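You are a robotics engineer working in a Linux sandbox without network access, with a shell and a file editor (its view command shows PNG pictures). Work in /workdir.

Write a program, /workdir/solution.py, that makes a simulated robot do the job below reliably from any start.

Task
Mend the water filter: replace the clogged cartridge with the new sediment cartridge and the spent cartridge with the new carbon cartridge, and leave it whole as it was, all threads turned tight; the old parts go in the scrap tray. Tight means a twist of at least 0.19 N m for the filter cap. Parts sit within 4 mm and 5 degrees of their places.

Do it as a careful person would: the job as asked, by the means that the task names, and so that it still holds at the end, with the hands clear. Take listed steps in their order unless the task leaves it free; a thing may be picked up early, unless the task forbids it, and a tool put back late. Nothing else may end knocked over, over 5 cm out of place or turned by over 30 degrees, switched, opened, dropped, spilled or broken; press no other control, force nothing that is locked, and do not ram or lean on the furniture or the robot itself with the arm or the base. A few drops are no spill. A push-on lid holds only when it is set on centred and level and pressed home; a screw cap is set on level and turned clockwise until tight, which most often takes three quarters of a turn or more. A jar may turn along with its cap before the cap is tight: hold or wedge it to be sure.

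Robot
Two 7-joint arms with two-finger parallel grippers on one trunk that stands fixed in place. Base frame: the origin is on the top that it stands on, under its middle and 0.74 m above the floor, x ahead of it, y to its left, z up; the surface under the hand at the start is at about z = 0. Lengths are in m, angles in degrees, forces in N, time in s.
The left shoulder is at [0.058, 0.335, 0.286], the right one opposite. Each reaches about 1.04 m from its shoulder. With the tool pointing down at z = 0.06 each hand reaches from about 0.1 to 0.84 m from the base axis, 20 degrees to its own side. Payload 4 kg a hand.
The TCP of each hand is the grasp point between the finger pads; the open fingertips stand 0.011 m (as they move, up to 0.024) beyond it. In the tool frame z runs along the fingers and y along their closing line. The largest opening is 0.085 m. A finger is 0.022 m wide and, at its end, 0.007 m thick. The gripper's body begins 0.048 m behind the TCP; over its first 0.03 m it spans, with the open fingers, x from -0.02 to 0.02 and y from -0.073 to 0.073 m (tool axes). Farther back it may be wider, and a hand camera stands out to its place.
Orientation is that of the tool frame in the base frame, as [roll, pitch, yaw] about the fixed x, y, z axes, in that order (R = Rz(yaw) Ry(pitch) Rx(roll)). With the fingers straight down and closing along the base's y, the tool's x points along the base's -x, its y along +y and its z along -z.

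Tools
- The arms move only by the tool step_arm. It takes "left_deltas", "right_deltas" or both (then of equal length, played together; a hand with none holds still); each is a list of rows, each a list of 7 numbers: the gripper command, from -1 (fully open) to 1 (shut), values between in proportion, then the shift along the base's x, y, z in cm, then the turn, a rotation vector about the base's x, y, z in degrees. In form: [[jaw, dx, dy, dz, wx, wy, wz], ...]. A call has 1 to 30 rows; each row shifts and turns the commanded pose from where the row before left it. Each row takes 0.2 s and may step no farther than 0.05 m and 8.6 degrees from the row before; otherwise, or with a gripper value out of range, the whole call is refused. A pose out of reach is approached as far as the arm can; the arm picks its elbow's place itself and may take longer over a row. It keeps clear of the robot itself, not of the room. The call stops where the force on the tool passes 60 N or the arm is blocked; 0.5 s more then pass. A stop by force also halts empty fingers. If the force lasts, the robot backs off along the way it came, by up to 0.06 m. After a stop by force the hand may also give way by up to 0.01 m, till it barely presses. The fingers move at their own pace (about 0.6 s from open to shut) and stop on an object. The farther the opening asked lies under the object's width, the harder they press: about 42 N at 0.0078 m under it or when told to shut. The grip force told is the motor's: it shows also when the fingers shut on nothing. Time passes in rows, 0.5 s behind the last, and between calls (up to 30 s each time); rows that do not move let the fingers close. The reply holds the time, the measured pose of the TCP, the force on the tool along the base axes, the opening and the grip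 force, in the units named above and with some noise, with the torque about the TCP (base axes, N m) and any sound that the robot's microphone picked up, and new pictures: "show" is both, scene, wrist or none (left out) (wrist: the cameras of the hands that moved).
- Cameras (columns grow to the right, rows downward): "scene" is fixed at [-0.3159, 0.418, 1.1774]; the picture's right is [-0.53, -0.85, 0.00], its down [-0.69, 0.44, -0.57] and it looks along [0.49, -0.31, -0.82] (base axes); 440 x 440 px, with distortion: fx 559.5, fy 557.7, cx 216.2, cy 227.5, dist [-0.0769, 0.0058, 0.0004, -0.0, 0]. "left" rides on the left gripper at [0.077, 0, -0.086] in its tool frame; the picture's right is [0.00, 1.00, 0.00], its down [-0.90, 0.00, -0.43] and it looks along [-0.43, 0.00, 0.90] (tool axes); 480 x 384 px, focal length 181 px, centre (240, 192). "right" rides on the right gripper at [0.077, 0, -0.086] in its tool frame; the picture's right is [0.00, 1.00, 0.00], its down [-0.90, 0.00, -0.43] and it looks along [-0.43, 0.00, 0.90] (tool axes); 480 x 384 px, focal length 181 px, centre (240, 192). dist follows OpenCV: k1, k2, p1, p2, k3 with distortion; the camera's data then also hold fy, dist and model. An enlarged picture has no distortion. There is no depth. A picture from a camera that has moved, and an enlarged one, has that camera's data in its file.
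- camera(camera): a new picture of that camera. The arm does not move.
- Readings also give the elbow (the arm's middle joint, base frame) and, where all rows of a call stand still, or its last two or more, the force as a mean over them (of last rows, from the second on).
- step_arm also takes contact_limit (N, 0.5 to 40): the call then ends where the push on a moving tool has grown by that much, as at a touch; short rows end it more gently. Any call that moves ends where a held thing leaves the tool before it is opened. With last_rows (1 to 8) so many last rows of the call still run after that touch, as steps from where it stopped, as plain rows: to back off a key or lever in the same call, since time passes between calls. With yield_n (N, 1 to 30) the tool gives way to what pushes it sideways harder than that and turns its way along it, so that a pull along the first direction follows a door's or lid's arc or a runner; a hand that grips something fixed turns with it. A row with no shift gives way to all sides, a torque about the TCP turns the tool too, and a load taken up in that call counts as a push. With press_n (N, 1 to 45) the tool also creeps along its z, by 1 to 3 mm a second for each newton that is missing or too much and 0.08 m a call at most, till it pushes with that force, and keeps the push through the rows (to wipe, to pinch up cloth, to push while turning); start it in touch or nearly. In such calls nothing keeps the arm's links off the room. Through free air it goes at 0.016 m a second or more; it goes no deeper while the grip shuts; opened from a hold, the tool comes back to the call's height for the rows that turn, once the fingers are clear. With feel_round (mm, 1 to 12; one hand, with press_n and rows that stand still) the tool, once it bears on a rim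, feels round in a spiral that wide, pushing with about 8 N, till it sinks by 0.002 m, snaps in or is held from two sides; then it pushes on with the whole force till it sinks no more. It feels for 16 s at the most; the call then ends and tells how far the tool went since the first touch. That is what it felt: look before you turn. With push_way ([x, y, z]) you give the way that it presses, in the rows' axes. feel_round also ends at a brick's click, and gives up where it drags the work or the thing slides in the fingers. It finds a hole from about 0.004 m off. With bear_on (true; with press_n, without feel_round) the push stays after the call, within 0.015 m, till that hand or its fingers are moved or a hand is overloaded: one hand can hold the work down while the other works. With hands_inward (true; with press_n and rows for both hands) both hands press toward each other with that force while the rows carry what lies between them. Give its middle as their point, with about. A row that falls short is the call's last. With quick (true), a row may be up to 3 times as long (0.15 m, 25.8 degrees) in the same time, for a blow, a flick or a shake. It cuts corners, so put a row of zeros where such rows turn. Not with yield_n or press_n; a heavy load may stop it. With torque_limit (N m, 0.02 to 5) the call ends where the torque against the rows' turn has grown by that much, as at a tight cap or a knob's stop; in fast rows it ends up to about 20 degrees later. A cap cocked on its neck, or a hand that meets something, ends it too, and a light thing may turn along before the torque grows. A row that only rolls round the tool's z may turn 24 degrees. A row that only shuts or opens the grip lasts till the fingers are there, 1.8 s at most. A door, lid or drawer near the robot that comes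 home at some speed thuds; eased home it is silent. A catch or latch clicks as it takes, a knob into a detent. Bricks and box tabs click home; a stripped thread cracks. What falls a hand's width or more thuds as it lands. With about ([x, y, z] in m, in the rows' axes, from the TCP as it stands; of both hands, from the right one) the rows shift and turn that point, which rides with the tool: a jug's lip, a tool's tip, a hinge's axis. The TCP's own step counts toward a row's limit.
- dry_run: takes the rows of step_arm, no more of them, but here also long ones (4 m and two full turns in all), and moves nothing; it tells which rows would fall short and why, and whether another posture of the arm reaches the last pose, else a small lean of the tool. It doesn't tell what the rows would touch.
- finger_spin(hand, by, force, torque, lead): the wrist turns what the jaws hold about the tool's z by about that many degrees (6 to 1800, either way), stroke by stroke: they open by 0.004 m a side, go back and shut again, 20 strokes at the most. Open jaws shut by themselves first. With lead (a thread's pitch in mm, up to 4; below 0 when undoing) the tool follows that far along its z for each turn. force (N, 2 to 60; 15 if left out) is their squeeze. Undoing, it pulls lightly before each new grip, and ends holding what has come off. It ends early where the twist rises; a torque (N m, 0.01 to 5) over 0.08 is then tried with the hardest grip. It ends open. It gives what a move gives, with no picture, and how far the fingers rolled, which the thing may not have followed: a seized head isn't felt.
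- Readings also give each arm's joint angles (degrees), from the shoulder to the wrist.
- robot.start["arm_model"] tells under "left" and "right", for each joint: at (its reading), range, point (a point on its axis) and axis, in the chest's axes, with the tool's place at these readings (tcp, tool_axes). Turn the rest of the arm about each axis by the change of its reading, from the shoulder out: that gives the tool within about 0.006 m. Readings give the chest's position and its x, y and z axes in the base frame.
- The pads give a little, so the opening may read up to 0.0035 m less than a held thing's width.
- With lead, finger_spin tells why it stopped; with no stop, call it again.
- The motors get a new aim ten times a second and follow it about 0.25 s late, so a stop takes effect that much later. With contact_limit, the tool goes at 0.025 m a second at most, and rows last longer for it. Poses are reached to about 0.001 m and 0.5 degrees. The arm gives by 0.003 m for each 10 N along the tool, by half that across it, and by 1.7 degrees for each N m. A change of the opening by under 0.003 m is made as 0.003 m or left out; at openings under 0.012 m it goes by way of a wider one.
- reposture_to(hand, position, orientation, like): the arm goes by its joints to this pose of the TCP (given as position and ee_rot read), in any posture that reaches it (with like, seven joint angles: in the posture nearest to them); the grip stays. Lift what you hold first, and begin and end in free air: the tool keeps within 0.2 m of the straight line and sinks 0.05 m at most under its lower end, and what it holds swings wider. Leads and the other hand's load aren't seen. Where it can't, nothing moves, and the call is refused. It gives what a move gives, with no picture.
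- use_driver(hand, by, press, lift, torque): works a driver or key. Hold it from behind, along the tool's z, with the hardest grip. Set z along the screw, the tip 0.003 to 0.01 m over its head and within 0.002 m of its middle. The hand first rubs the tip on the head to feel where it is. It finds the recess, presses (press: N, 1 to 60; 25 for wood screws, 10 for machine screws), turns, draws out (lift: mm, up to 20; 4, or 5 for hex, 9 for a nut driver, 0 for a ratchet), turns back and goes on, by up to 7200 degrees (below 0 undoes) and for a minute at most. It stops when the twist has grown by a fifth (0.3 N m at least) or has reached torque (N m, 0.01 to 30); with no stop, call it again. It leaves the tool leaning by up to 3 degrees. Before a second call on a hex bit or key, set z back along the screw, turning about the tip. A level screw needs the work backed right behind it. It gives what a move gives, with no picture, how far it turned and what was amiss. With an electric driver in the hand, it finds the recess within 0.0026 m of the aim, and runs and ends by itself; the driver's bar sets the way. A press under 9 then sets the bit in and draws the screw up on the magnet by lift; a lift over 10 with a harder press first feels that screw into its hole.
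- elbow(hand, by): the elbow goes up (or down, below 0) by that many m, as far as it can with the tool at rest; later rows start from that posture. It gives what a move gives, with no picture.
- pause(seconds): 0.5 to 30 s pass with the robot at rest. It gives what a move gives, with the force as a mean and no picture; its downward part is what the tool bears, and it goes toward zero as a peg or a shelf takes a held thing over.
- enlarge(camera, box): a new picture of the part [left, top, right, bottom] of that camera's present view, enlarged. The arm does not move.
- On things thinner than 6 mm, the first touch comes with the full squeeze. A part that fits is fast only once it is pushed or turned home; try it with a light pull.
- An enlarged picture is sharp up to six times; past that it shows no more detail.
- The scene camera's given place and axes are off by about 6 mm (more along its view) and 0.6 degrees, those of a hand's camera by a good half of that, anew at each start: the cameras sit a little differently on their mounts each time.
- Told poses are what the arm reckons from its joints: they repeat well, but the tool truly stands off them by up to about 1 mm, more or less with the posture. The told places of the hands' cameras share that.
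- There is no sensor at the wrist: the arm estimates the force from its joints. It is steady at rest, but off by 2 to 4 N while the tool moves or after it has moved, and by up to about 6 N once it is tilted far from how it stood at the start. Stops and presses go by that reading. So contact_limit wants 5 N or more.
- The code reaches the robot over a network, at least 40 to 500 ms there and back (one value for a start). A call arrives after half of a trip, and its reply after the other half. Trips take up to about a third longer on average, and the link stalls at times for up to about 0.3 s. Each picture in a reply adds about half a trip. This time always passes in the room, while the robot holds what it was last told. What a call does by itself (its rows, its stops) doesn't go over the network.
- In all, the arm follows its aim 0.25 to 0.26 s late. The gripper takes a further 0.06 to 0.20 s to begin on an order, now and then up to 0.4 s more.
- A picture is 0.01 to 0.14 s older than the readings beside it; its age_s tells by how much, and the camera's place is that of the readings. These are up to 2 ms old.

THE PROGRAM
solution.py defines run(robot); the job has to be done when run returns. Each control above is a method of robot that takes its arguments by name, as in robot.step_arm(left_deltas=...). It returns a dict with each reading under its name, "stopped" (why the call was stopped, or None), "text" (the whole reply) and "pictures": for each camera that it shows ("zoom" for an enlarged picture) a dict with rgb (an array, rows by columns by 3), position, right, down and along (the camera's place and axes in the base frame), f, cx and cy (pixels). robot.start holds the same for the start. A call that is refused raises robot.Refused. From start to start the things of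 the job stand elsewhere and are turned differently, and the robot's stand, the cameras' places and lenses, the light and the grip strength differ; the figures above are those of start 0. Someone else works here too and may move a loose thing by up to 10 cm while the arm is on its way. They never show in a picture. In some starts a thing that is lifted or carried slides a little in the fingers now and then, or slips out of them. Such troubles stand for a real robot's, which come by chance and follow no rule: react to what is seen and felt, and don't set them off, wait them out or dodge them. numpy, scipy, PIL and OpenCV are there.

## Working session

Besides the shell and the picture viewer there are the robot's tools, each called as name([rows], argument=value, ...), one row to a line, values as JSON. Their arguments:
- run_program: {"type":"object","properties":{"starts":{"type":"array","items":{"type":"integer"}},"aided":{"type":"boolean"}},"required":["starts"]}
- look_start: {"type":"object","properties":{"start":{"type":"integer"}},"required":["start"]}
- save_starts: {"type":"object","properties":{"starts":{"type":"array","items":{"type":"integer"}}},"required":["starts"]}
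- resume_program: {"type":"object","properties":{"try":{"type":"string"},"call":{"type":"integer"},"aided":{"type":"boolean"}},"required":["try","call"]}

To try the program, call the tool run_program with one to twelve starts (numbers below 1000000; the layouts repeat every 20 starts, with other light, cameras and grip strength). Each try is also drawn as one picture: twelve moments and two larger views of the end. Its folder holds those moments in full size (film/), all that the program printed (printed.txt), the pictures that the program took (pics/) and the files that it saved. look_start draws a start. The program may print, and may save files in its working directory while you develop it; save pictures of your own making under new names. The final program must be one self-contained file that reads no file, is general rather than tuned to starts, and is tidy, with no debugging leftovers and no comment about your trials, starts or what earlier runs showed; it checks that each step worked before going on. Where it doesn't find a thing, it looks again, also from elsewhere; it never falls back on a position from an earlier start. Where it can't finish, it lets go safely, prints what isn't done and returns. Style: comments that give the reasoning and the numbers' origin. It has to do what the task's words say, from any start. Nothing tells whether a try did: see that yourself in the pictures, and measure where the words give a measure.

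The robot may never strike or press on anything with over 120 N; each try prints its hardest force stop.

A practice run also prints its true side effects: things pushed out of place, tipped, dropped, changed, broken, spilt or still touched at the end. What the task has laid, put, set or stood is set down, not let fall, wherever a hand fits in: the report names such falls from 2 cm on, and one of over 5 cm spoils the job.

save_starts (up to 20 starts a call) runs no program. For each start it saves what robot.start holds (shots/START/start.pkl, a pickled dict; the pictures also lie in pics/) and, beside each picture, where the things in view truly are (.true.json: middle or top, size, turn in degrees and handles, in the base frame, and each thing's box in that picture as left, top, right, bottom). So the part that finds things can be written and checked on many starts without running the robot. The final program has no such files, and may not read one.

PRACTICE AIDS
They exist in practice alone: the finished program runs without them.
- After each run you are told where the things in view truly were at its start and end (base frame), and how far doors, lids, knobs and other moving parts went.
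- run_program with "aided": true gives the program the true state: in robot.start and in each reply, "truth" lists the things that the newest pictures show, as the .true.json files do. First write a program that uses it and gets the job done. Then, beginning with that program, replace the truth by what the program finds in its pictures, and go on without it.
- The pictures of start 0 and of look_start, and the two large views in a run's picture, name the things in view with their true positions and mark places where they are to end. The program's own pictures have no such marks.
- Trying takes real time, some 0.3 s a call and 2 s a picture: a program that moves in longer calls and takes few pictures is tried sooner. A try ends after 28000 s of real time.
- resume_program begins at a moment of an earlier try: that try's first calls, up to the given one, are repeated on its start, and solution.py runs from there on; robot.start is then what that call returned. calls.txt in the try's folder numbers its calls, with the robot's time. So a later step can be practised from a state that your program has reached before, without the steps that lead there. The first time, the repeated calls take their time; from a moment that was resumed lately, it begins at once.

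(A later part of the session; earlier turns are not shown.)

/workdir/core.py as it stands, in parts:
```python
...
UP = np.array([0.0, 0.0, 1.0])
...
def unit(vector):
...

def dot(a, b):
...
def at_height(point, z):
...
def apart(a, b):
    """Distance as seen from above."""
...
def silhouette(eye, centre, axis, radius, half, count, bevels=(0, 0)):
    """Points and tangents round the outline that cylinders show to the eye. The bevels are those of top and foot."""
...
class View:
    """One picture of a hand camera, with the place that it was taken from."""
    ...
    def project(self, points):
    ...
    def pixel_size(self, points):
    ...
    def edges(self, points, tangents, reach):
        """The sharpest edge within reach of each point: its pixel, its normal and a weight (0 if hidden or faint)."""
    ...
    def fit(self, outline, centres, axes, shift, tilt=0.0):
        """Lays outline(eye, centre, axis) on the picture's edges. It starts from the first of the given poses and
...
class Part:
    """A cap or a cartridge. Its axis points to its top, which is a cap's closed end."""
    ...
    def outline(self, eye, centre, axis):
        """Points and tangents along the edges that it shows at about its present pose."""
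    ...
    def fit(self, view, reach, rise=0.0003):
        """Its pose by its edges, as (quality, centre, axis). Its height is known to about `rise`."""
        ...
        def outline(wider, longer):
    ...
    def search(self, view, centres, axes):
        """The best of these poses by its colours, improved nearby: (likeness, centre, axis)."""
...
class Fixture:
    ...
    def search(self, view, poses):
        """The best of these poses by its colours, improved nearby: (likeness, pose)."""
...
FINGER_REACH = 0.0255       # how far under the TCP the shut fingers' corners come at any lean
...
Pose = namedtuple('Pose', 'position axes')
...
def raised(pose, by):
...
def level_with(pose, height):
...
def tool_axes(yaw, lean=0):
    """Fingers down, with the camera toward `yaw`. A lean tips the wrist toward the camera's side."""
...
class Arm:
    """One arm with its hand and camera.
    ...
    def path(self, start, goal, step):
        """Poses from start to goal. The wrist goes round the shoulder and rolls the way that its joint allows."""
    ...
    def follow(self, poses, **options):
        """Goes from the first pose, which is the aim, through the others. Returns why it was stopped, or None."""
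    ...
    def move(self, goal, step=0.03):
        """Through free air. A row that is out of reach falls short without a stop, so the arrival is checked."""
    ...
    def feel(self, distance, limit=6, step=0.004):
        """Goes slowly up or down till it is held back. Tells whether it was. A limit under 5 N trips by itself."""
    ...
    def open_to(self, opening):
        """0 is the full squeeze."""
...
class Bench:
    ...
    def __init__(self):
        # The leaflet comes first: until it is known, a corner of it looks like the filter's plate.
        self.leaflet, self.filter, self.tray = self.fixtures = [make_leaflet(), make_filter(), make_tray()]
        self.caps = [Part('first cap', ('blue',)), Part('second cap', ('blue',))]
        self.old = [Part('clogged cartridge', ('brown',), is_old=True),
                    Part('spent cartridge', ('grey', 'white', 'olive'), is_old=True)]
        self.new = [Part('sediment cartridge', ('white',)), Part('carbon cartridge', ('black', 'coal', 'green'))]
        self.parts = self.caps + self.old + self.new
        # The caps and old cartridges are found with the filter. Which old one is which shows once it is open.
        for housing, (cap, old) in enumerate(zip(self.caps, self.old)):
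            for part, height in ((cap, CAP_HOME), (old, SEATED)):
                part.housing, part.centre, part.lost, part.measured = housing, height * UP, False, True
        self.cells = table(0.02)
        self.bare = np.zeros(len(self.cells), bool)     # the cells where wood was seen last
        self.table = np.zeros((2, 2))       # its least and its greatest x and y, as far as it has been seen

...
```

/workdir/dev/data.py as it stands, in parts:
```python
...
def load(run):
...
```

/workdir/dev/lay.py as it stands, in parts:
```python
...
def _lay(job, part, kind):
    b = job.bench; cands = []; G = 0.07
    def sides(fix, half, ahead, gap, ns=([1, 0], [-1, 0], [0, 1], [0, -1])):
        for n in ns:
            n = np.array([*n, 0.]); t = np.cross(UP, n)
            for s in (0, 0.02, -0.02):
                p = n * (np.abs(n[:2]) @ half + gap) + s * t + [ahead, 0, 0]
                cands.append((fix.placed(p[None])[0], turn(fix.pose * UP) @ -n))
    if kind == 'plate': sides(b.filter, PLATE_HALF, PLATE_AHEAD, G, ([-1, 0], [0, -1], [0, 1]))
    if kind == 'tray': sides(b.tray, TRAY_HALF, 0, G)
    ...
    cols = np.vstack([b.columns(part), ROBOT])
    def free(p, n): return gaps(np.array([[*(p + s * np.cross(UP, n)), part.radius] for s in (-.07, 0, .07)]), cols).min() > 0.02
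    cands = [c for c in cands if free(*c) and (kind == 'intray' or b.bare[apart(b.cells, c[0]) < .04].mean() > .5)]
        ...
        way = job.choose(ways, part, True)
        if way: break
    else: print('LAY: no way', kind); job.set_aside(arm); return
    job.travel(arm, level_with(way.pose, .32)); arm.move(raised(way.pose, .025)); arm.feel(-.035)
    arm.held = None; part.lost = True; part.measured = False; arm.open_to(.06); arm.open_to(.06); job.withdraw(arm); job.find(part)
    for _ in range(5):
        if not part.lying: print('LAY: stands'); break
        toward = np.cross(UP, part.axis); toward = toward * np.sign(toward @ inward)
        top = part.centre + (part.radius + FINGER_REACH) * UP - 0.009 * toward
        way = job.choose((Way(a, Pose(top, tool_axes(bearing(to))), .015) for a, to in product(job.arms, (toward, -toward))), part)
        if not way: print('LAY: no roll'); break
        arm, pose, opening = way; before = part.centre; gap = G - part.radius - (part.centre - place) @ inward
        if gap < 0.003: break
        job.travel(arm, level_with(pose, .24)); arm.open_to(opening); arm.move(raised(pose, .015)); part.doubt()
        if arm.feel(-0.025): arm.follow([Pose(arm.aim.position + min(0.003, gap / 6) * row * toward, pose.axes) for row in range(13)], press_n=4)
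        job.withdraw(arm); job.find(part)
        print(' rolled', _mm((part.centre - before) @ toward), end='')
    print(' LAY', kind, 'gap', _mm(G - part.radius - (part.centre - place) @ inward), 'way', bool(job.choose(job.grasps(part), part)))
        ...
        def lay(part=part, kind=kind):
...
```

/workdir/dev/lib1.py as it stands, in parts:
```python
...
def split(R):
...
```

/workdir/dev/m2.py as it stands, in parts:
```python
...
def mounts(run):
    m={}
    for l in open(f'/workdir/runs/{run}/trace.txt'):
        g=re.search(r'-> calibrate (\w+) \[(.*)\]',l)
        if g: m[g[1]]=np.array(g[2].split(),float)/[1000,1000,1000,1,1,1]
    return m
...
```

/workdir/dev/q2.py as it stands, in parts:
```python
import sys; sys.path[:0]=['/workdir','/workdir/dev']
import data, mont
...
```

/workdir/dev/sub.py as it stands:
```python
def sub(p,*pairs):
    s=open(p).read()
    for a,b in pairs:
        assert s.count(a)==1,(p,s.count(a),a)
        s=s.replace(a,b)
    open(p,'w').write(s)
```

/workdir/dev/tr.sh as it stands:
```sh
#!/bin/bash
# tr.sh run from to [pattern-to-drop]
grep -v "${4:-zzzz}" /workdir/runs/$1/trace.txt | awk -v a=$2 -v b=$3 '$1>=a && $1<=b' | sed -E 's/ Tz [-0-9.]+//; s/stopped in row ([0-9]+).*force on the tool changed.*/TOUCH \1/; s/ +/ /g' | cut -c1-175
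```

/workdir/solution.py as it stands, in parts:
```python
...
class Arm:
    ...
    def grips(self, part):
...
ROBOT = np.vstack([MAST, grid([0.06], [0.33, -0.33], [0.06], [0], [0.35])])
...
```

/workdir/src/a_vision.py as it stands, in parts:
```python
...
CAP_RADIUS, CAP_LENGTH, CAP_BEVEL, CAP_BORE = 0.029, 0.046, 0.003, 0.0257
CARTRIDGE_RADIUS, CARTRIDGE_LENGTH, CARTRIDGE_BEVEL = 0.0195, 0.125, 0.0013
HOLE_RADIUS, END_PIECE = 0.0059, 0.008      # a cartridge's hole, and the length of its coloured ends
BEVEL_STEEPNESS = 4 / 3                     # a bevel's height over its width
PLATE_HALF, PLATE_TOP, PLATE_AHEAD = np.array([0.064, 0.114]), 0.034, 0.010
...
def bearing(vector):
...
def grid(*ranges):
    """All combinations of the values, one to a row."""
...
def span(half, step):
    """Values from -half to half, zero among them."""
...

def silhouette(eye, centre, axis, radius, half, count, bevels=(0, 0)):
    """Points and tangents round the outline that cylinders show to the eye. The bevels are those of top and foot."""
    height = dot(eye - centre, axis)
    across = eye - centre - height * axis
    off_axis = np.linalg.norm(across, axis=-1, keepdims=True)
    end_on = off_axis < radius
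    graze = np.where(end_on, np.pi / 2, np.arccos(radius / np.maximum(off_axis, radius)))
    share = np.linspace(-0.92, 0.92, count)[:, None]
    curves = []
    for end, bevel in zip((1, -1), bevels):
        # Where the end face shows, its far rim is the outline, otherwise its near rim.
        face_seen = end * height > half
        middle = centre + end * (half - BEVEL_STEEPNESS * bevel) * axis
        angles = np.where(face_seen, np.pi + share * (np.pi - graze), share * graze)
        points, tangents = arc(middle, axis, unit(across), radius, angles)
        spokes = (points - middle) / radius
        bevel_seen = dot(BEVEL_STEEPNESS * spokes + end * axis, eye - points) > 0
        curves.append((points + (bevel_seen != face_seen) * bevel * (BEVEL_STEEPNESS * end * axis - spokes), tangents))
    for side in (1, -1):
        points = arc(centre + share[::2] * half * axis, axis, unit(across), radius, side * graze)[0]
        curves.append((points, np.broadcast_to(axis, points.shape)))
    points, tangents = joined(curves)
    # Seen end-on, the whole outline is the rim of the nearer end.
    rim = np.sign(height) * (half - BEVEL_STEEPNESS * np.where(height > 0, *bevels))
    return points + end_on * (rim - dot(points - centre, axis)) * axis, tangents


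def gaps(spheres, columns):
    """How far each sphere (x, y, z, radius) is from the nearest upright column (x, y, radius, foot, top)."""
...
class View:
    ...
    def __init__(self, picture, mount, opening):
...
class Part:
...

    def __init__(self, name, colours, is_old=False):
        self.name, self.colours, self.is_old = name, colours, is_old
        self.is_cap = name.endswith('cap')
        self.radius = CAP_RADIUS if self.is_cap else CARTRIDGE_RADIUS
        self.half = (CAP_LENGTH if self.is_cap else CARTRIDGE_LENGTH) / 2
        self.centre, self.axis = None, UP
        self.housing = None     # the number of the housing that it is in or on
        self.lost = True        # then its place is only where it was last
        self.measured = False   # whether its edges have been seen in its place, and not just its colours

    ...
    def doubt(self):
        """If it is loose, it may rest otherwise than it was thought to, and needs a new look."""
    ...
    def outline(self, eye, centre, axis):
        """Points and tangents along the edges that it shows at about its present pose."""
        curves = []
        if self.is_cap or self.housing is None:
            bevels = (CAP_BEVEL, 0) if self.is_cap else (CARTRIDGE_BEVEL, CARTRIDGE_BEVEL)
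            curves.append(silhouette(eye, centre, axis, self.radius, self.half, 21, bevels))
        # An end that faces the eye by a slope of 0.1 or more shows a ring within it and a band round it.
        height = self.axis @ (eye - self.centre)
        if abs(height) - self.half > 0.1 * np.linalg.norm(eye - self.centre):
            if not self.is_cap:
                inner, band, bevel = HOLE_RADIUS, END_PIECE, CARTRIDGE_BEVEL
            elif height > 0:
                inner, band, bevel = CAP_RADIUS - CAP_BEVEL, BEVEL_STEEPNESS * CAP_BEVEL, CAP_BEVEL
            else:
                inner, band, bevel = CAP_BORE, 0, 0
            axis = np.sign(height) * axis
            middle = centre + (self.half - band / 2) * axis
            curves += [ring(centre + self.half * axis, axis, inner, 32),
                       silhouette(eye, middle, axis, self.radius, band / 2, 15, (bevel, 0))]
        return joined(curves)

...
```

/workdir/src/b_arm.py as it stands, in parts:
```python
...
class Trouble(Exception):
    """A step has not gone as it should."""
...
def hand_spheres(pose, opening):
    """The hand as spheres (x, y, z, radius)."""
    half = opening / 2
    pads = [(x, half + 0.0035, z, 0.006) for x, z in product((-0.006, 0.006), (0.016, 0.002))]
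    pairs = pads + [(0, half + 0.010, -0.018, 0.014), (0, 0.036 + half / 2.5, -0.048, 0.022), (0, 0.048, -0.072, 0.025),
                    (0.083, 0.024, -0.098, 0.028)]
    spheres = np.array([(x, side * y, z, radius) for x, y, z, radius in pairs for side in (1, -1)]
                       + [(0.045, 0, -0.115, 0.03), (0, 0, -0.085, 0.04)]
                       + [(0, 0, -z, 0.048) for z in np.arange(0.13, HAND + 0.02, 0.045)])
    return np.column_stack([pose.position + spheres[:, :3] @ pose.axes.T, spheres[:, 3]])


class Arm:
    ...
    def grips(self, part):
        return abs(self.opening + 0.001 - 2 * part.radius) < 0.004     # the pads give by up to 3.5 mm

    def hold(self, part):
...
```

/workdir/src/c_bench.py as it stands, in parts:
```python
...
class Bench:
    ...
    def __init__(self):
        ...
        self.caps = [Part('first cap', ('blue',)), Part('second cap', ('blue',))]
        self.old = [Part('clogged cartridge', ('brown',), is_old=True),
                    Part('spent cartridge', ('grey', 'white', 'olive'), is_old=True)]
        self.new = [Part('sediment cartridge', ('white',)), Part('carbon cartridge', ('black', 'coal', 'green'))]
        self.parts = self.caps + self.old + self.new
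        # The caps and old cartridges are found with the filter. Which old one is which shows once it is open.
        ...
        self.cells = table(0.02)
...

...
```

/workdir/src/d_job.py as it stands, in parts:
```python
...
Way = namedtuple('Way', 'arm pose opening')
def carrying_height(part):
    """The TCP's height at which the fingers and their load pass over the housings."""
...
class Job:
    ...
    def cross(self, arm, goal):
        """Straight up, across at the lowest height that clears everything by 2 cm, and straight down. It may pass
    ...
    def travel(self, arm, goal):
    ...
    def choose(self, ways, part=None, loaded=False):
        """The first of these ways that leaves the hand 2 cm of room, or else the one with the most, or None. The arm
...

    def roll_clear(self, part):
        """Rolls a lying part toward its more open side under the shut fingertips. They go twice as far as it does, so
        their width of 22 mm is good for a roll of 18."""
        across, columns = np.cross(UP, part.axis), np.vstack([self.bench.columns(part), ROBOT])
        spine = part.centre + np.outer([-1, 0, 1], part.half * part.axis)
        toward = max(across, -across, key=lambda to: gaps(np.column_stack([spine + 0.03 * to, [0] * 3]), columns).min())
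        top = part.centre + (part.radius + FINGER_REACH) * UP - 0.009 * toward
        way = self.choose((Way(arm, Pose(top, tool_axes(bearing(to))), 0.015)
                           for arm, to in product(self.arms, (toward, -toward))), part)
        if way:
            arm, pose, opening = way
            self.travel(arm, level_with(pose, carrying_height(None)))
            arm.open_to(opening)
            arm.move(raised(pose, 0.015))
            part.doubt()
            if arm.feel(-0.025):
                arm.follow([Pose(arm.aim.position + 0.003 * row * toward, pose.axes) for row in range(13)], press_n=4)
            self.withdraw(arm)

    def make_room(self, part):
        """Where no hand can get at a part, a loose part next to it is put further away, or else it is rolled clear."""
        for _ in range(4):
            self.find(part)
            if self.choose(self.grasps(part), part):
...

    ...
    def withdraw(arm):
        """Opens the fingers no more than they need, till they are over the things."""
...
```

View /tmp/a.png

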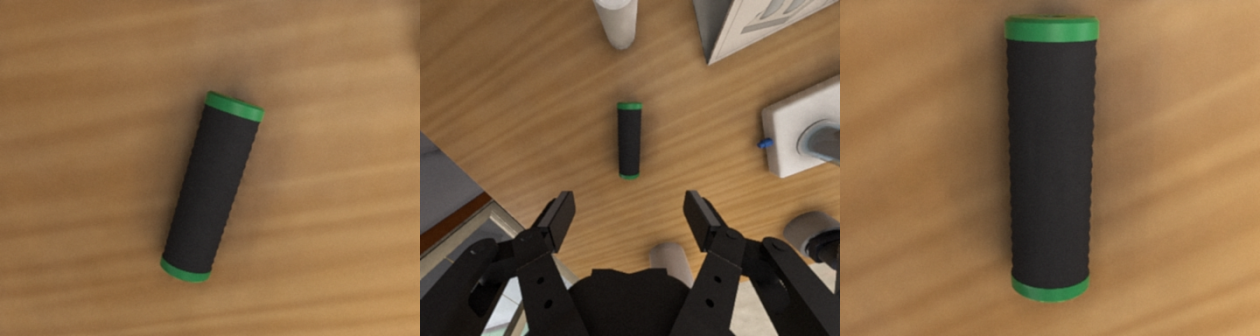

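```bash
cd /workdir && dev/tr.sh 024_start4 674 720 "step_arm" | grep "fit" | cut -c1-120; cat > dev/q3.py <<'E'
import sys; sys.path[:0]=['/workdir','/workdir/dev']
from core import *; import data, re
np.set_printoptions(precision=4,suppress=True)
run=sys.argv[1]; n=int(sys.argv[2])
e=[e for e in data.load(run) if e['n']==n][0]
m=[l for l in open(f'runs/{run}/trace.txt') if '-> calibrate '+e['cam'] in l][-1]
mount=np.array([float(x) for x in re.search(r'\[(.*)\]',m).group(1).split()])/[1000,1000,1000,1,1,1]
v=View(data.pic(e),mount,0.085); im=data.bgr(e); im=cv2.resize(im,None,fx=2,fy=2)
p=Part('carbon cartridge',('black',)); p.centre=np.array([0.3808,0.2777,0.0195]); p.axis=unit(np.array([-0.8921,0.4518,0]))
q,c,a=p.fit(v,0.014); print(q,c,a, v.pixel_size(c))
pts,t=p.outline(v.eye,c,a); px=v.project(pts); f,nr,w=v.edges(pts,t,0.0012)
miss=dot(px-f,nr)[:,0]
for u,mm,ww in zip(px,miss,w): cv2.circle(im,tuple((2*u+1).astype(int)),2,(0,255,255) if abs(mm)<1.5 and ww>.2 else (0,0,255),-1)
cv2.imwrite('/tmp/a.png',im); print(np.round(miss,1))
E
python dev/q3.py 024_start4 326; dev/tr.sh 024_start11 130 290 "step_arm\|fit" | grep "> examine" | cut -c1-110
```

```text
 677.1 #322 -> fit q 0.79 [380.8, 277.7, 18.7] [-0.8905 0.4509 -0.0608]
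 677.1 #322 -> fit q 0.30 [421.3, 257.5, 62.4] [0. 0. 1.]
 677.1 #322 -> fit q 0.79 [380.8, 277.7, 18.7] [-0.8905 0.4509 -0.0608]
 682.5 #326 -> fit q 0.56 [380.0, 278.2, 18.5] [-0.8909 0.4495 -0.0648]
 691.6 #333 -> fit q 0.77 [381.0, 277.9, 18.7] [-0.8928 0.4468 -0.057 ]
 691.6 #333 -> fit q 0.29 [421.3, 257.4, 62.4] [0. 0. 1.]
 691.6 #333 -> fit q 0.77 [381.0, 277.9, 18.7] [-0.8928 0.4468 -0.057 ]
 697.0 #337 -> fit q 0.60 [380.3, 278.3, 18.5] [-0.8914 0.4502 -0.053 ]
 708.4 #344 -> fit q 0.74 [380.4, 277.4, 18.9] [-0.888 0.4551 -0.0663]
 708.4 #344 -> fit q 0.24 [423.6, 256.2, 62.5] [0. 0. 1.]
 708.4 #344 -> fit q 0.73 [380.3, 277.4, 18.9] [-0.8877 0.4552 -0.0695]
 714.1 #348 -> fit q 0.63 [381.1, 277.4, 18.6] [-0.8889 0.4576 -0.0215]
0.6129032258064516 [0.38   0.2785 0.0187] [-0.8935  0.4432 -0.0727] 0.00040158408195251283
[-0.3 -1.  -1.1 -0.6  0.   0.4  0.2  0.6  1.2  0.5  0.7  1.4  1.1  0.8
  0.8  0.6  0.3 -0.1 -0.9 -1.1 -0.6  0.8 -1.  -2.1 -3.3 -0.7  0.6  2.1
  2.6  3.4  3.5  1.7  2.3  1.9  3.4  2.6  1.9  1.  -0.4 -1.5 -3.5 -3.5
 -3.3 -3.5 -3.5 -3.5 -3.5 -3.5 -2.3 -1.6 -1.6 -1.9 -0.  -1.7  0.2  0.5
  0.6  0.6  0.3 -0.   0.   0.6  1.4  0.1]
 145.9 #73 -> examine sediment cartridge [222.2, -36.2, 19.5] [-0.0028 1. 0. ] err [-0.8, 0.8, -0.5] tilt 90
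 169.3 #83 -> examine sediment cartridge [224.9, -36.1, 19.5] [-0.0037 1. 0. ] err [-0.1, 0.9, -0.5] tilt 90
 192.8 #93 -> examine sediment cartridge [222.1, -35.7, 19.5] [-0.0025 1. 0. ] err [0.1, 0.3, -0.5] tilt 90
 217.8 #104 -> examine sediment cartridge [218.3, -36.0, 19.5] [-0.0016 1. 0. ] err [-0.7, 0.0, -0.5] tilt 90
 241.2 #114 -> examine sediment cartridge [222.8, -36.1, 19.5] [-0.0049 1. 0. ] err [-0.2, -0.1, -0.5] tilt 90
 280.1 #135 -> examine sediment cartridge [195.5, 62.2, 19.5] [-0.5366 -0.8438 0. ] err [-0.5, 0.2, -0.5] tilt
```

View /tmp/a.png

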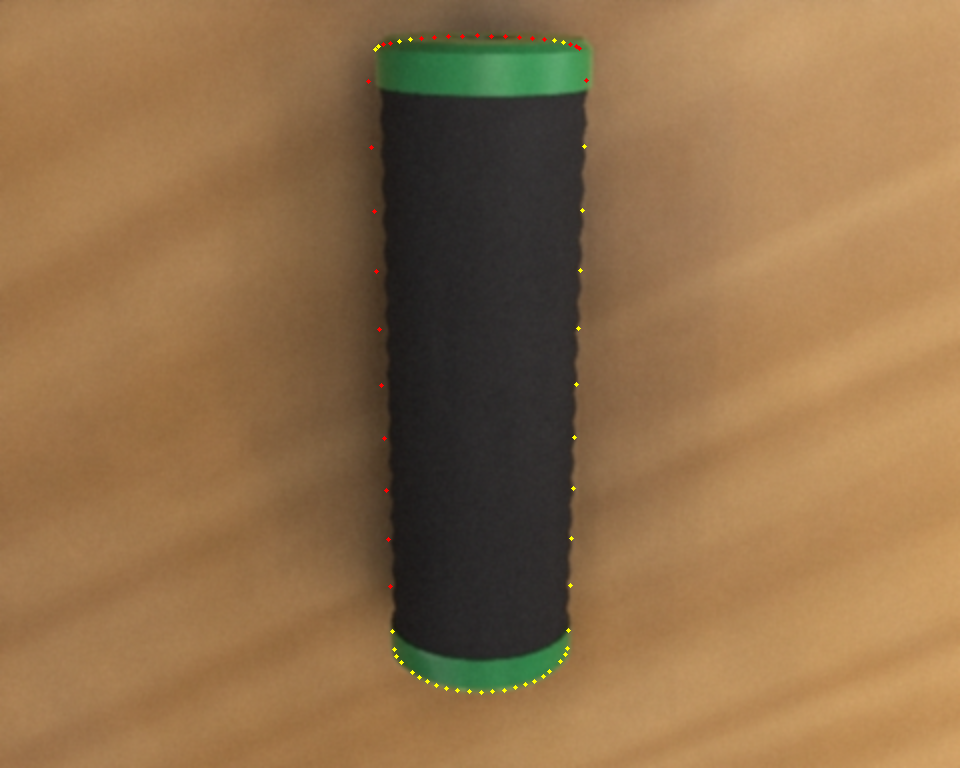

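```bash
cd /workdir && cat > dev/q4.py <<'E'
import sys; sys.path[:0]=['/workdir','/workdir/dev']
from core import *; import data, re, glob
np.set_printoptions(precision=2,suppress=True)
res={}
for run in [r.split('/')[-1] for r in sorted(glob.glob('runs/021_*'))]:
    T=open(f'runs/{run}/trace.txt').read()
    M={s:np.array([float(x) for x in re.findall(r'-> calibrate '+s+r' \[(.*)\]',T)[-1].split()])/[1000,1000,1000,1,1,1] for s in('left','right')}
    truth=None
    for e in data.load(run):
        if not e['zoom']: truth=e['truth']; continue
        if not e['tag'].startswith('examine') or 'cartridge' not in e['tag']: continue
        name=e['tag'][8:].strip(); t=[t for t in truth if t['name']==name and 'centre' in t]
        if not t or t[0]['tilt']>1 or t[0]['centre'][2]>0.08: continue
        v=View(data.pic(e),M[e['cam']],0.085); c=np.array(t[0]['centre'])
        p=Part(name,()); p.centre=at_height(c,c[2]-.0005); q,c,a=p.fit(v,0.004)
        pts,tg=silhouette(v.eye,c,UP,p.radius,p.half,21); pts,tg=pts[42:],tg[42:]
        f,nr,w=v.edges(pts,tg,0.002); px=v.project(pts)
        inward=np.sign(dot(v.project(pts*[0,0,1]+c*[1,1,0])-px,nr))[:,0]
        off=dot(f-px,nr)[:,0]*inward*np.linalg.norm(pts-v.eye,axis=1)/v.picture['f']*1000
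        res.setdefault(name,[]).append([np.median(off[1:10]),np.median(off[12:21]),q])
for k,v in res.items(): print(k,len(v),np.percentile(np.mean(np.array(v)[:,:2],1),[10,50,90]),np.percentile(np.array(v)[:,2],[0,50]))
E
python dev/q4.py
cp solution.py /tmp/keep.py; cat core.py > solution.py; cat >> solution.py <<'E'
def run(robot):
    np.set_printoptions(precision=4, suppress=True)
    arms = [Arm(robot, s) for s in ('left', 'right')]
    arm = min(arms, key=lambda a: apart(a.pose.position, [0.222, -0.036]))
    def where(tag):
        r = robot.camera(camera=arm.side); t = [t for t in r['truth'] if t['name'].startswith('sediment') and 'centre' in t]
        print(tag, round(r['time_s'], 1), t[0]['centre'] if t else None, arm.pose.position); return np.array(t[0]['centre']) if t else None
    c = where('start'); to = np.array([1., 0, 0])
    for back, rows, step in ((0.009, 12, 0.003), (0.005, 7, 0.003)):
        pose = Pose(at_height(c, 0.039 + FINGER_REACH) - back * to, tool_axes(0))
        arm.move(level_with(pose, 0.2)); arm.open_to(0.015); arm.move(raised(pose, 0.015)); arm.feel(-0.025); where('touch')
        arm.follow([Pose(arm.aim.position + step * row * to, pose.axes) for row in range(rows + 1)], press_n=4); where('rolled')
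        arm.move(raised(arm.aim, 0.008), step=0.002); where('lifted')
        for _ in range(3): arm.follow([arm.aim] * 2); c = where('later')
E
```

```text
carbon cartridge 8 [0.41 0.43 0.56] [0.92 0.96]
clogged cartridge 20 [0.3  0.37 0.44] [0.84 0.89]
spent cartridge 20 [0.31 0.38 0.5 ] [0.88 0.92]
sediment cartridge 9 [0.09 0.17 0.31] [0.74 0.84]
```

resume_program(try="024_start11", call=73, aided=true)

```text
start 11: the program crashed; ended at 148 s after 1 calls; force stops 0; side effects: none; picture: runs/025_start11/film.png
truly, at the start (base frame, m): sediment cartridge middle [0.424, 0.225, 0.063], turned -40.0 degrees; carbon cartridge middle [0.254, 0.234, 0.063], turned 154.0 degrees; filter cap middle [0.355, 0.058, 0.146], turned -90.0 degrees; filter cap middle [0.355, -0.058, 0.146], turned -90.0 degrees; clogged cartridge middle [0.355, 0.058, 0.101], turned -90.0 degrees; spent cartridge middle [0.355, -0.058, 0.101], turned -90.0 degrees; scrap tray top [0.345, -0.29, 0.004], turned -90.0 degrees; leaflet middle [0.659, 0.063, 0.133], turned -92.0 degrees; water filter middle [0.383, 0.009, 0.068], turned -90.0 degrees; scrap tray middle [0.345, -0.29, 0.018], turned -90.0 degrees
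truly, at the end (base frame, m): sediment cartridge middle [0.223, -0.037, 0.02], turned 0.0 degrees; carbon cartridge middle [0.254, 0.234, 0.063], turned 154.0 degrees; filter cap middle [0.355, 0.058, 0.146], turned -90.0 degrees; filter cap middle [0.355, -0.058, 0.146], turned -90.0 degrees; clogged cartridge middle [0.355, 0.058, 0.101], turned -90.0 degrees; spent cartridge middle [0.355, -0.058, 0.101], turned -90.0 degrees; scrap tray top [0.345, -0.29, 0.004], turned -90.0 degrees; water filter middle [0.383, 0.009, 0.068], turned -90.0 degrees; scrap tray middle [0.345, -0.29, 0.018], turned -90.0 degrees
Traceback (most recent call last):
  File "solution.py", line 1641, in run
    c = where('start'); to = np.array([1., 0, 0])
  File "solution.py", line 1640, in where
    print(tag, round(r['time_s'], 1), t[0]['centre'] if t else None, arm.pose.position); return np.array(t[0]['centre']) if t else None
                     ~^^^^^^^^^^
KeyError: 'time_s'
```

```bash
cd /workdir && sed -i "s/round(r\['time_s'\], 1), //" solution.py && tail -5 solution.py | head -2
```

```text
        pose = Pose(at_height(c, 0.039 + FINGER_REACH) - back * to, tool_axes(0))
        arm.move(level_with(pose, 0.2)); arm.open_to(0.015); arm.move(raised(pose, 0.015)); arm.feel(-0.025); where('touch')
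```

resume_program(try="024_start11", call=73, aided=true)

```text
start 11: the program ran to its end; ended at 189 s after 34 calls; force stops 0; side effects: filter cap b is still touched; picture: runs/026_start11/film.png
truly, at the start (base frame, m): sediment cartridge middle [0.424, 0.225, 0.063], turned -40.0 degrees; carbon cartridge middle [0.254, 0.234, 0.063], turned 154.0 degrees; filter cap middle [0.355, 0.058, 0.146], turned -90.0 degrees; filter cap middle [0.355, -0.058, 0.146], turned -90.0 degrees; clogged cartridge middle [0.355, 0.058, 0.101], turned -90.0 degrees; spent cartridge middle [0.355, -0.058, 0.101], turned -90.0 degrees; scrap tray top [0.345, -0.29, 0.004], turned -90.0 degrees; leaflet middle [0.659, 0.063, 0.133], turned -92.0 degrees; water filter middle [0.383, 0.009, 0.068], turned -90.0 degrees; scrap tray middle [0.345, -0.29, 0.018], turned -90.0 degrees
truly, at the end (base frame, m): sediment cartridge middle [0.246, -0.036, 0.02], turned -180.0 degrees; carbon cartridge middle [0.254, 0.234, 0.063], turned 154.0 degrees; filter cap middle [0.371, 0.058, 0.152], turned -90.0 degrees; filter cap middle [0.372, -0.058, 0.152], turned -90.0 degrees; clogged cartridge middle [0.367, 0.058, 0.107], turned -90.0 degrees; spent cartridge middle [0.367, -0.059, 0.107], turned -90.0 degrees; scrap tray top [0.345, -0.29, 0.004], turned -90.0 degrees; water filter middle [0.391, 0.009, 0.071], turned -90.0 degrees; scrap tray middle [0.345, -0.29, 0.018], turned -90.0 degrees; leaflet middle [0.659, 0.063, 0.133], turned -92.0 degrees
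start [0.223, -0.037, 0.02] [ 0.232  -0.0372  0.24  ]
touch [0.221, -0.037, 0.019] [ 0.2142 -0.0371  0.0627]
rolled [0.236, -0.036, 0.019] [ 0.2454 -0.0372  0.0638]
lifted [0.236, -0.036, 0.019] [ 0.2498 -0.0366  0.0709]
later [0.236, -0.036, 0.019] [ 0.2499 -0.0366  0.0708]
later [0.236, -0.036, 0.019] [ 0.2499 -0.0365  0.0708]
later [0.236, -0.036, 0.019] [ 0.2499 -0.0365  0.0708]
touch [0.236, -0.036, 0.019] [ 0.231  -0.0362  0.0626]
rolled [0.244, -0.036, 0.019] [ 0.2478 -0.0373  0.0645]
lifted [0.246, -0.036, 0.02] [ 0.2522 -0.0361  0.0718]
later [0.246, -0.036, 0.02] [ 0.2522 -0.0361  0.0718]
later [0.246, -0.036, 0.02] [ 0.2522 -0.0361  0.0718]
later [0.246, -0.036, 0.02] [ 0.2522 -0.0361  0.0718]
```

```bash
cd /workdir && cat > /tmp/ed.py <<'E'
import sys,re; sys.path.insert(0,'/workdir/dev')
from sub import sub
s=open('/workdir/src/d_job.py').read()
a=s.index('    def roll_clear'); b=s.index('    def make_room')
s=s[:a]+'''    def roll_clear(self, part):
        """Rolls a lying part toward its more open side under the fingertips. They go twice as far as it does, and it
        has to stay well under their width of 22 mm: that makes a roll of 13."""
        across, columns = np.cross(UP, part.axis), np.vstack([self.bench.columns(part), ROBOT])
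        spine = part.centre + np.outer([-1, 0, 1], part.half * part.axis)
        toward = max(across, -across, key=lambda to: gaps(np.column_stack([spine + 0.03 * to, [0] * 3]), columns).min())
        first, stroke = part.centre + (part.radius + FINGER_REACH) * UP - 0.0065 * toward, 0.026 * toward
        hands = product(self.arms, (tool_axes(bearing(toward)), tool_axes(bearing(-toward))))
        way = self.choose((Way(arm, Pose(first, axes), 0.015) for arm, axes in hands
                           if self.choose([Way(arm, Pose(first + stroke, axes), 0.015)], part)), part)
        if not way:
            raise Trouble(f'no hand can get at the {part.name}')
        arm, pose, opening = way
        self.travel(arm, level_with(pose, carrying_height(None)))
        arm.open_to(opening)
        arm.move(raised(pose, 0.015))
        part.doubt()
        if arm.feel(-0.025):
            arm.follow([Pose(arm.aim.position + share * stroke, pose.axes) for share in np.linspace(0, 1, 10)], press_n=4)
            arm.move(raised(arm.aim, 0.008), step=0.002)    # a quick lift would flick it
        self.withdraw(arm)

'''+s[b:]
open('/workdir/src/d_job.py','w').write(s)
sub('/workdir/src/d_job.py',
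('''            arm.follow([Pose(arm.aim.position + share * stroke, pose.axes) for share in np.linspace(0, 1, 10)], press_n=4)
''','''            arm.follow([Pose(arm.aim.position + row / 9 * stroke, pose.axes) for row in range(10)], press_n=4)
'''))
sub('/workdir/src/a_vision.py',
('''BEVEL_STEEPNESS = 4 / 3 ''','''WAIST = 0.0006                              # how far its pleats or ribs lie under its ends
BEVEL_STEEPNESS = 4 / 3 '''),
('''count, bevels=(0, 0)):''','''count, bevels=(0, 0), waist=0.0):'''),
('''unit(across), radius, side * graze)[0]''','''unit(across), radius - waist, side * graze)[0]'''),
('''            bevels = (CAP_BEVEL, 0) if self.is_cap else (CARTRIDGE_BEVEL, CARTRIDGE_BEVEL)
            curves.append(silhouette(eye, centre, axis, self.radius, self.half, 21, bevels))
''','''            bevels, waist = ((CAP_BEVEL, 0), 0) if self.is_cap else ((CARTRIDGE_BEVEL, CARTRIDGE_BEVEL), WAIST)
            curves.append(silhouette(eye, centre, axis, self.radius, self.half, 21, bevels, waist))
'''))
sub('/workdir/src/b_arm.py',
('''    """The hand as spheres (x, y, z, radius)."""
''','''    """The hand as spheres (x, y, z, radius), with the room that the pads sweep on their way to a part."""
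'''),
('''    pads = [(x, half + 0.0035, z, 0.006) for x, z in product((-0.006, 0.006), (0.016, 0.002))]
''','''    pads = [(x, share * half + 0.0035, z, 0.006) for x, share, z in grid((-0.006, 0.006), (1, 0.75, 0.5), (0.016, 0.002))]
'''),
('''        return abs(self.opening + 0.001 - 2 * part.radius) < 0.004     # the pads give by up to 3.5 mm
''','''        """The pads give by up to 3.5 mm. With an opening wider than the part, they have caught something else too."""
        return -0.004 < self.opening - 2 * part.radius < 0.0015
'''))
sub('/workdir/src/b_arm.py',
('''    pads = [(x, share * half + 0.0035, z, 0.006) for x, share, z in grid((-0.006, 0.006), (1, 0.75, 0.5), (0.016, 0.002))]
''','''    pads = [(x, y + 0.0035, z, 0.006) for x, y, z in grid(span(0.006, 1), np.linspace(half / 2, half, 3), (0.016, 0.002))]
'''))
sub('/workdir/src/b_arm.py',
('''    pads = [(x, y + 0.0035, z, 0.006) for x, y, z in grid(span(0.006, 1), np.linspace(half / 2, half, 3), (0.016, 0.002))]
''','''    pads = [(*middle, 0.006) for middle in grid((-0.006, 0.006), np.linspace(0.5, 1, 3) * half + 0.0035, (0.016, 0.002))]
'''))
sub('/workdir/src/b_arm.py',
('''    pads = [(*middle, 0.006) for middle in grid((-0.006, 0.006), np.linspace(0.5, 1, 3) * half + 0.0035, (0.016, 0.002))]
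''','''    swept = np.linspace(half / 2, half, 3)
    pads = [(x, y + 0.0035, z, 0.006) for x, y, z in product((-0.006, 0.006), swept, (0.016, 0.002))]
'''))
sub('/workdir/dev/lay.py',
('''- 0.009 * toward''','''- 0.0065 * toward'''),
('''min(0.003, gap / 6) * row * toward, pose.axes) for row in range(13)], press_n=4)''','''min(0.0029, gap / 4.5) * row * toward, pose.axes) for row in range(10)], press_n=4); arm.move(raised(arm.aim, .008), step=.002)'''),
('''G = 0.07''','''G = 0.06'''),
('''cols).min() > 0.02''','''cols).min() > 0.012'''))
E
python /tmp/ed.py; ./build.sh dev; python dev/q3.py 024_start4 326 | head -1; python dev/q3.py 024_start4 337 | head -1;  python dev/q3.py 024_start4 348 | head -1; python dev/q4.py; cat dev/lay.py >> solution.py; python -m py_compile solution.py
```

```text
1639 core.py
0.7419354838709677 [0.3808 0.2774 0.0189] [-0.8902  0.4545 -0.0325] 0.00040053720825780224
0.7868852459016393 [0.3808 0.2777 0.0189] [-0.8903  0.4539 -0.0362] 0.0004009108958984209
0.7868852459016393 [0.3811 0.2776 0.0189] [-0.8902  0.4543 -0.0342] 0.0004011367702478527
carbon cartridge 8 [0.44 0.49 0.57] [0.91 0.95]
clogged cartridge 20 [0.35 0.4  0.46] [0.82 0.88]
spent cartridge 20 [0.38 0.42 0.52] [0.86 0.9 ]
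sediment cartridge 9 [0.14 0.22 0.36] [0.69 0.82]
```

```bash
cd /workdir && cat > /tmp/ed.py <<'E'
import sys,re; sys.path.insert(0,'/workdir/dev')
from sub import sub
sub('/workdir/src/a_vision.py',
('''WAIST = 0.0006                              # how far its pleats or ribs lie under its ends
''',''),
('''            bevels, waist = ((CAP_BEVEL, 0), 0) if self.is_cap else ((CARTRIDGE_BEVEL, CARTRIDGE_BEVEL), WAIST)
            curves.append(silhouette(eye, centre, axis, self.radius, self.half, 21, bevels, waist))
''','''            bevels = (CAP_BEVEL, 0) if self.is_cap else (CARTRIDGE_BEVEL, CARTRIDGE_BEVEL)
            curves.append(silhouette(eye, centre, axis, self.radius, self.half, 21, bevels, self.waist))
'''),
('''    def __init__(self, name, colours, is_old=False):
        self.name, self.colours, self.is_old = name, colours, is_old
''','''    def __init__(self, name, colours, waist=0.0, is_old=False):
        self.name, self.colours, self.is_old = name, colours, is_old
        self.waist = waist      # by how much its pleats or ribs are slimmer than its ends
'''))
sub('/workdir/src/c_bench.py',
('''('brown',), is_old=True)''','''('brown',), 0.0005, is_old=True)'''),
('''('grey', 'white', 'olive'), is_old=True)''','''('grey', 'white', 'olive'), 0.0005, is_old=True)'''),
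('''        self.new = [Part('sediment cartridge', ('white',)), Part('carbon cartridge', ('black', 'coal', 'green'))]
''','''        self.new = [Part('sediment cartridge', ('white',), 0.0002),
                    Part('carbon cartridge', ('black', 'coal', 'green'), 0.0006)]
'''))
E
python /tmp/ed.py; ./build.sh dev; cat dev/lay.py >> solution.py; python -m py_compile solution.py
```

```text
1640 core.py
```

run_program(starts=[11,13,1,10], aided=true)

```text
start 11: the program ran to its end; ended at 302 s after 156 calls; force stops 0; side effects: none; picture: runs/027_start11/film.png
truly, at the start (base frame, m): sediment cartridge middle [0.424, 0.225, 0.063], turned -40.0 degrees; carbon cartridge middle [0.254, 0.234, 0.063], turned 154.0 degrees; filter cap middle [0.355, 0.058, 0.146], turned -90.0 degrees; filter cap middle [0.355, -0.058, 0.146], turned -90.0 degrees; clogged cartridge middle [0.355, 0.058, 0.101], turned -90.0 degrees; spent cartridge middle [0.355, -0.058, 0.101], turned -90.0 degrees; scrap tray top [0.345, -0.29, 0.004], turned -90.0 degrees; leaflet middle [0.659, 0.063, 0.133], turned -92.0 degrees; water filter middle [0.383, 0.009, 0.068], turned -90.0 degrees; scrap tray middle [0.345, -0.29, 0.018], turned -90.0 degrees
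truly, at the end (base frame, m): sediment cartridge middle [0.28, -0.048, 0.019], turned 180.0 degrees; carbon cartridge middle [0.254, 0.234, 0.063], turned 154.0 degrees; filter cap middle [0.355, 0.058, 0.146], turned -90.0 degrees; filter cap middle [0.355, -0.058, 0.146], turned -90.0 degrees; clogged cartridge middle [0.357, 0.058, 0.101], turned -90.0 degrees; spent cartridge middle [0.357, -0.058, 0.101], turned -90.0 degrees; scrap tray top [0.345, -0.29, 0.004], turned -90.0 degrees
 rolled 32.6 rolled 8.6 LAY plate gap 0.9 way False
 183.5 #88 Trying to stand: the left arm did not reach its goal.
 194.9 #95 Trying to stand: the left arm did not reach its goal.
 206.4 #102 Trying to stand: the left arm did not reach its goal.
 217.9 #109 Trying to stand: the left arm did not reach its goal.
 229.4 #116 Trying to stand: the left arm did not reach its goal.
 241.0 #123 Trying to stand: the left arm did not reach its goal.
 252.5 #130 Trying to stand: the left arm did not reach its goal.
 263.7 #137 Trying to stand: the left arm did not reach its goal.
 275.2 #144 Trying to stand: the left arm did not reach its goal.
 286.4 #151 Trying to stand: the left arm did not reach its goal.
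Not done: stand, lay tray, stand, away.
end  301.8 #156

start 13: the program ran to its end; ended at 495 s after 242 calls; force stops 0; side effects: none; picture: runs/027_start13/film.png
truly, at the start (base frame, m): sediment cartridge middle [0.222, 0.069, 0.063], turned -132.0 degrees; carbon cartridge middle [0.393, 0.255, 0.063], turned 67.0 degrees; filter cap middle [0.355, 0.058, 0.146], turned -90.0 degrees; filter cap middle [0.355, -0.058, 0.146], turned -90.0 degrees; clogged cartridge middle [0.355, 0.058, 0.101], turned -90.0 degrees; spent cartridge middle [0.355, -0.058, 0.101], turned -90.0 degrees; scrap tray top [0.345, -0.29, 0.004], turned -90.0 degrees; leaflet middle [0.631, -0.083, 0.133], turned -82.0 degrees; water filter middle [0.383, 0.009, 0.068], turned -90.0 degrees; scrap tray middle [0.345, -0.29, 0.018], turned -90.0 degrees
truly, at the end (base frame, m): sediment cartridge middle [0.18, 0.12, 0.063], turned -134.0 degrees; carbon cartridge middle [0.521, 0.221, 0.063], turned 59.0 degrees; filter cap middle [0.356, 0.057, 0.146], turned -90.0 degrees; filter cap middle [0.355, -0.059, 0.146], turned -90.0 degrees; clogged cartridge middle [0.356, 0.057, 0.101], turned -90.0 degrees; spent cartridge middle [0.355, -0.059, 0.101], turned -90.0 degrees; scrap tray top [0.345, -0.29, 0.004], turned -90.0 degrees
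LAY: no place intray
STOOD sediment cartridge
 rolled 13.3 rolled 19.7 rolled 1.2 rolled 4.3 rolled 0.0 LAY plate gap 11.1 way False
STOOD carbon cartridge
The filter is mended.
end  494.6 #242

start 1: the program ran to its end; ended at 318 s after 178 calls; force stops 0; side effects: none; picture: runs/027_start1/film.png
truly, at the start (base frame, m): sediment cartridge middle [0.237, 0.006, 0.063], turned -35.0 degrees; carbon cartridge middle [0.59, 0.193, 0.063], turned 39.0 degrees; filter cap middle [0.355, 0.008, 0.146], turned -90.0 degrees; filter cap middle [0.355, -0.108, 0.146], turned -90.0 degrees; clogged cartridge middle [0.355, 0.008, 0.101], turned -90.0 degrees; spent cartridge middle [0.355, -0.108, 0.101], turned -90.0 degrees; scrap tray top [0.345, -0.34, 0.004], turned -90.0 degrees; leaflet middle [0.588, -0.146, 0.133], turned -90.0 degrees; scrap tray middle [0.345, -0.34, 0.018], turned -90.0 degrees; water filter middle [0.383, -0.041, 0.068], turned -90.0 degrees
truly, at the end (base frame, m): sediment cartridge middle [0.28, -0.094, 0.019], turned 180.0 degrees; carbon cartridge middle [0.59, 0.193, 0.063], turned 39.0 degrees; filter cap middle [0.355, 0.008, 0.146], turned -90.0 degrees; filter cap middle [0.355, -0.108, 0.146], turned -90.0 degrees; clogged cartridge middle [0.356, 0.008, 0.101], turned -90.0 degrees; spent cartridge middle [0.356, -0.108, 0.101], turned -90.0 degrees; scrap tray top [0.345, -0.34, 0.004], turned -90.0 degrees
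 rolled 21.1 rolled 7.7 LAY plate gap 1.5 way False
 190.1 #104 Trying to stand: the left arm did not reach its goal.
 215.3 #114 Trying to stand: the right arm did not reach its goal.
 237.7 #123 Trying to stand: the left arm did not reach its goal.
 247.2 #130 Trying to stand: the left arm did not reach its goal.
 256.7 #137 Trying to stand: the left arm did not reach its goal.
 266.1 #144 Trying to stand: the left arm did not reach its goal.
 275.6 #151 Trying to stand: the left arm did not reach its goal.
 285.1 #158 Trying to stand: the left arm did not reach its goal.
 294.6 #165 Trying to stand: the left arm did not reach its goal.
 304.0 #172 Trying to stand: the left arm did not reach its goal.
Not done: stand, lay plate, stand, away.
end  318.3 #178

start 10: the program ran to its end; ended at 340 s after 196 calls; force stops 0; side effects: none; picture: runs/027_start10/film.png
truly, at the start (base frame, m): sediment cartridge middle [0.21, -0.026, 0.063], turned 138.0 degrees; carbon cartridge middle [0.466, 0.167, 0.063], turned -24.0 degrees; filter cap middle [0.355, -0.042, 0.146], turned -90.0 degrees; filter cap middle [0.355, -0.158, 0.146], turned -90.0 degrees; clogged cartridge middle [0.355, -0.042, 0.101], turned -90.0 degrees; spent cartridge middle [0.355, -0.158, 0.101], turned -90.0 degrees; scrap tray top [0.345, -0.39, 0.004], turned -90.0 degrees; leaflet middle [0.647, -0.034, 0.133], turned -91.0 degrees; scrap tray middle [0.345, -0.39, 0.018], turned -90.0 degrees; water filter middle [0.383, -0.091, 0.068], turned -90.0 degrees
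truly, at the end (base frame, m): sediment cartridge middle [0.2, -0.098, 0.063], turned 134.0 degrees; carbon cartridge middle [0.3, 0.101, 0.063], turned 128.0 degrees; filter cap middle [0.355, -0.042, 0.146], turned -90.0 degrees; clogged cartridge middle [0.355, -0.042, 0.101], turned -90.0 degrees; spent cartridge middle [0.355, -0.158, 0.101], turned -90.0 degrees; scrap tray top [0.345, -0.39, 0.004], turned -90.0 degrees
LAY: no place intray
STOOD sediment cartridge
 rolled -5.8 rolled 22.5 rolled 24.4 LAY plate gap 1.0 way True
STOOD carbon cartridge
The filter is mended.
end  339.7 #196
```

```bash
cd /workdir && S='s/\[-?[0-9]+, -?[0-9]+, -?[0-9]+, -?[0-9]+, -?[0-9]+, -?[0-9]+, -?[0-9]+\]//'; dev/tr.sh 027_start11 168 188 "fit " | sed -E "$S" | cut -c1-140; echo; dev/tr.sh 027_start13 300 420 "fit \|step_arm" | sed -E "s/err \[.*//" | grep "roll_clear\|> examine\|pick\|TROU" | cut -c1-120; echo;  dev/tr.sh 027_start10 200 300 "fit \|step_arm" | sed -E "s/err \[.*//" | grep "roll_clear\|> examine\|pick\|TROU" | cut -c1-120
```

```text
 171.4 #82 step_arm l [0.2725, -0.0481, 0.2399] [179.7, 0.3, -61.0] F [-0.1, 1.2, 0.6] op 0.085  
 171.4 #83 TRACK sediment cartridge [ 0.2717 -0.0476 0.0195] -> [ 0.278 -0.0483 0.0195] (array([0., 1., 0.]), 'err [-2.0, -0.3, 0.5] tilt 90
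 171.4 #84 -> examine sediment cartridge [280.4, -47.7, 19.5] [-0.0006 1. 0. ] err [0.4, 0.3, 0.5] tilt 90
 171.4 #84 ===== stand
 171.4 #84 make_room sediment cartridge
 171.4 #84 roll_clear sediment cartridge
 178.2 #85 step_arm l [0.2875, -0.048, 0.239] [179.8, 0.0, -179.9] F [-0.7, 0.9, 0.9] op 0.085  
 180.1 #86 step_arm l [0.2875, -0.048, 0.2391] [179.8, 0.1, -179.8] F [-0.7, 0.9, 1.0] op 0.0152  
 182.2 #87 step_arm l [0.2894, -0.0491, 0.0852] [-179.7, 1.0, -179.7] F [2.2, 3.1, 15.2] op 0.0152  
 183.5 #88 step_arm l [0.2892, -0.0491, 0.0852] [-179.7, 0.9, -179.9] F [3.6, 3.5, 26.7] op 0.0152  
 183.5 #88 !!!!! TROUBLE the left arm did not reach its goal
 183.5 #88 back_off 
 185.7 #89 step_arm l [0.2848, -0.0466, 0.2281] [179.6, -1.0, 179.8] F [0.8, -0.3, 0.6] op 0.0152  
 187.0 #90 step_arm l [0.2898, -0.0488, 0.2402] [-179.8, 0.8, -179.9] F [0.0, 0.1, 0.4] op 0.0152  

 324.5 #159 -> examine carbon cartridge [324.9, 150.1, 19.5] [0.9833 0.1822 0. ] 
 324.5 #159 roll_clear carbon cartridge
 352.1 #171 -> examine carbon cartridge [322.4, 169.0, 19.5] [0.9837 0.1796 0. ] 
 352.1 #171 pick carbon cartridge 
 397.5 #193 -> examine carbon cartridge [196.5, 21.9, 19.5] [0.5796 0.8149 0. ] 
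 397.5 #193 pick carbon cartridge 

 212.6 #125 -> examine carbon cartridge [259.6, 33.5, 19.5] [ 1. -0.0096 0. ] 
 212.6 #125 pick carbon cartridge 
 251.5 #147 -> examine carbon cartridge [300.4, 99.6, 19.5] [-0.917 0.3989 0. ] 
 251.5 #147 pick carbon cartridge 
```

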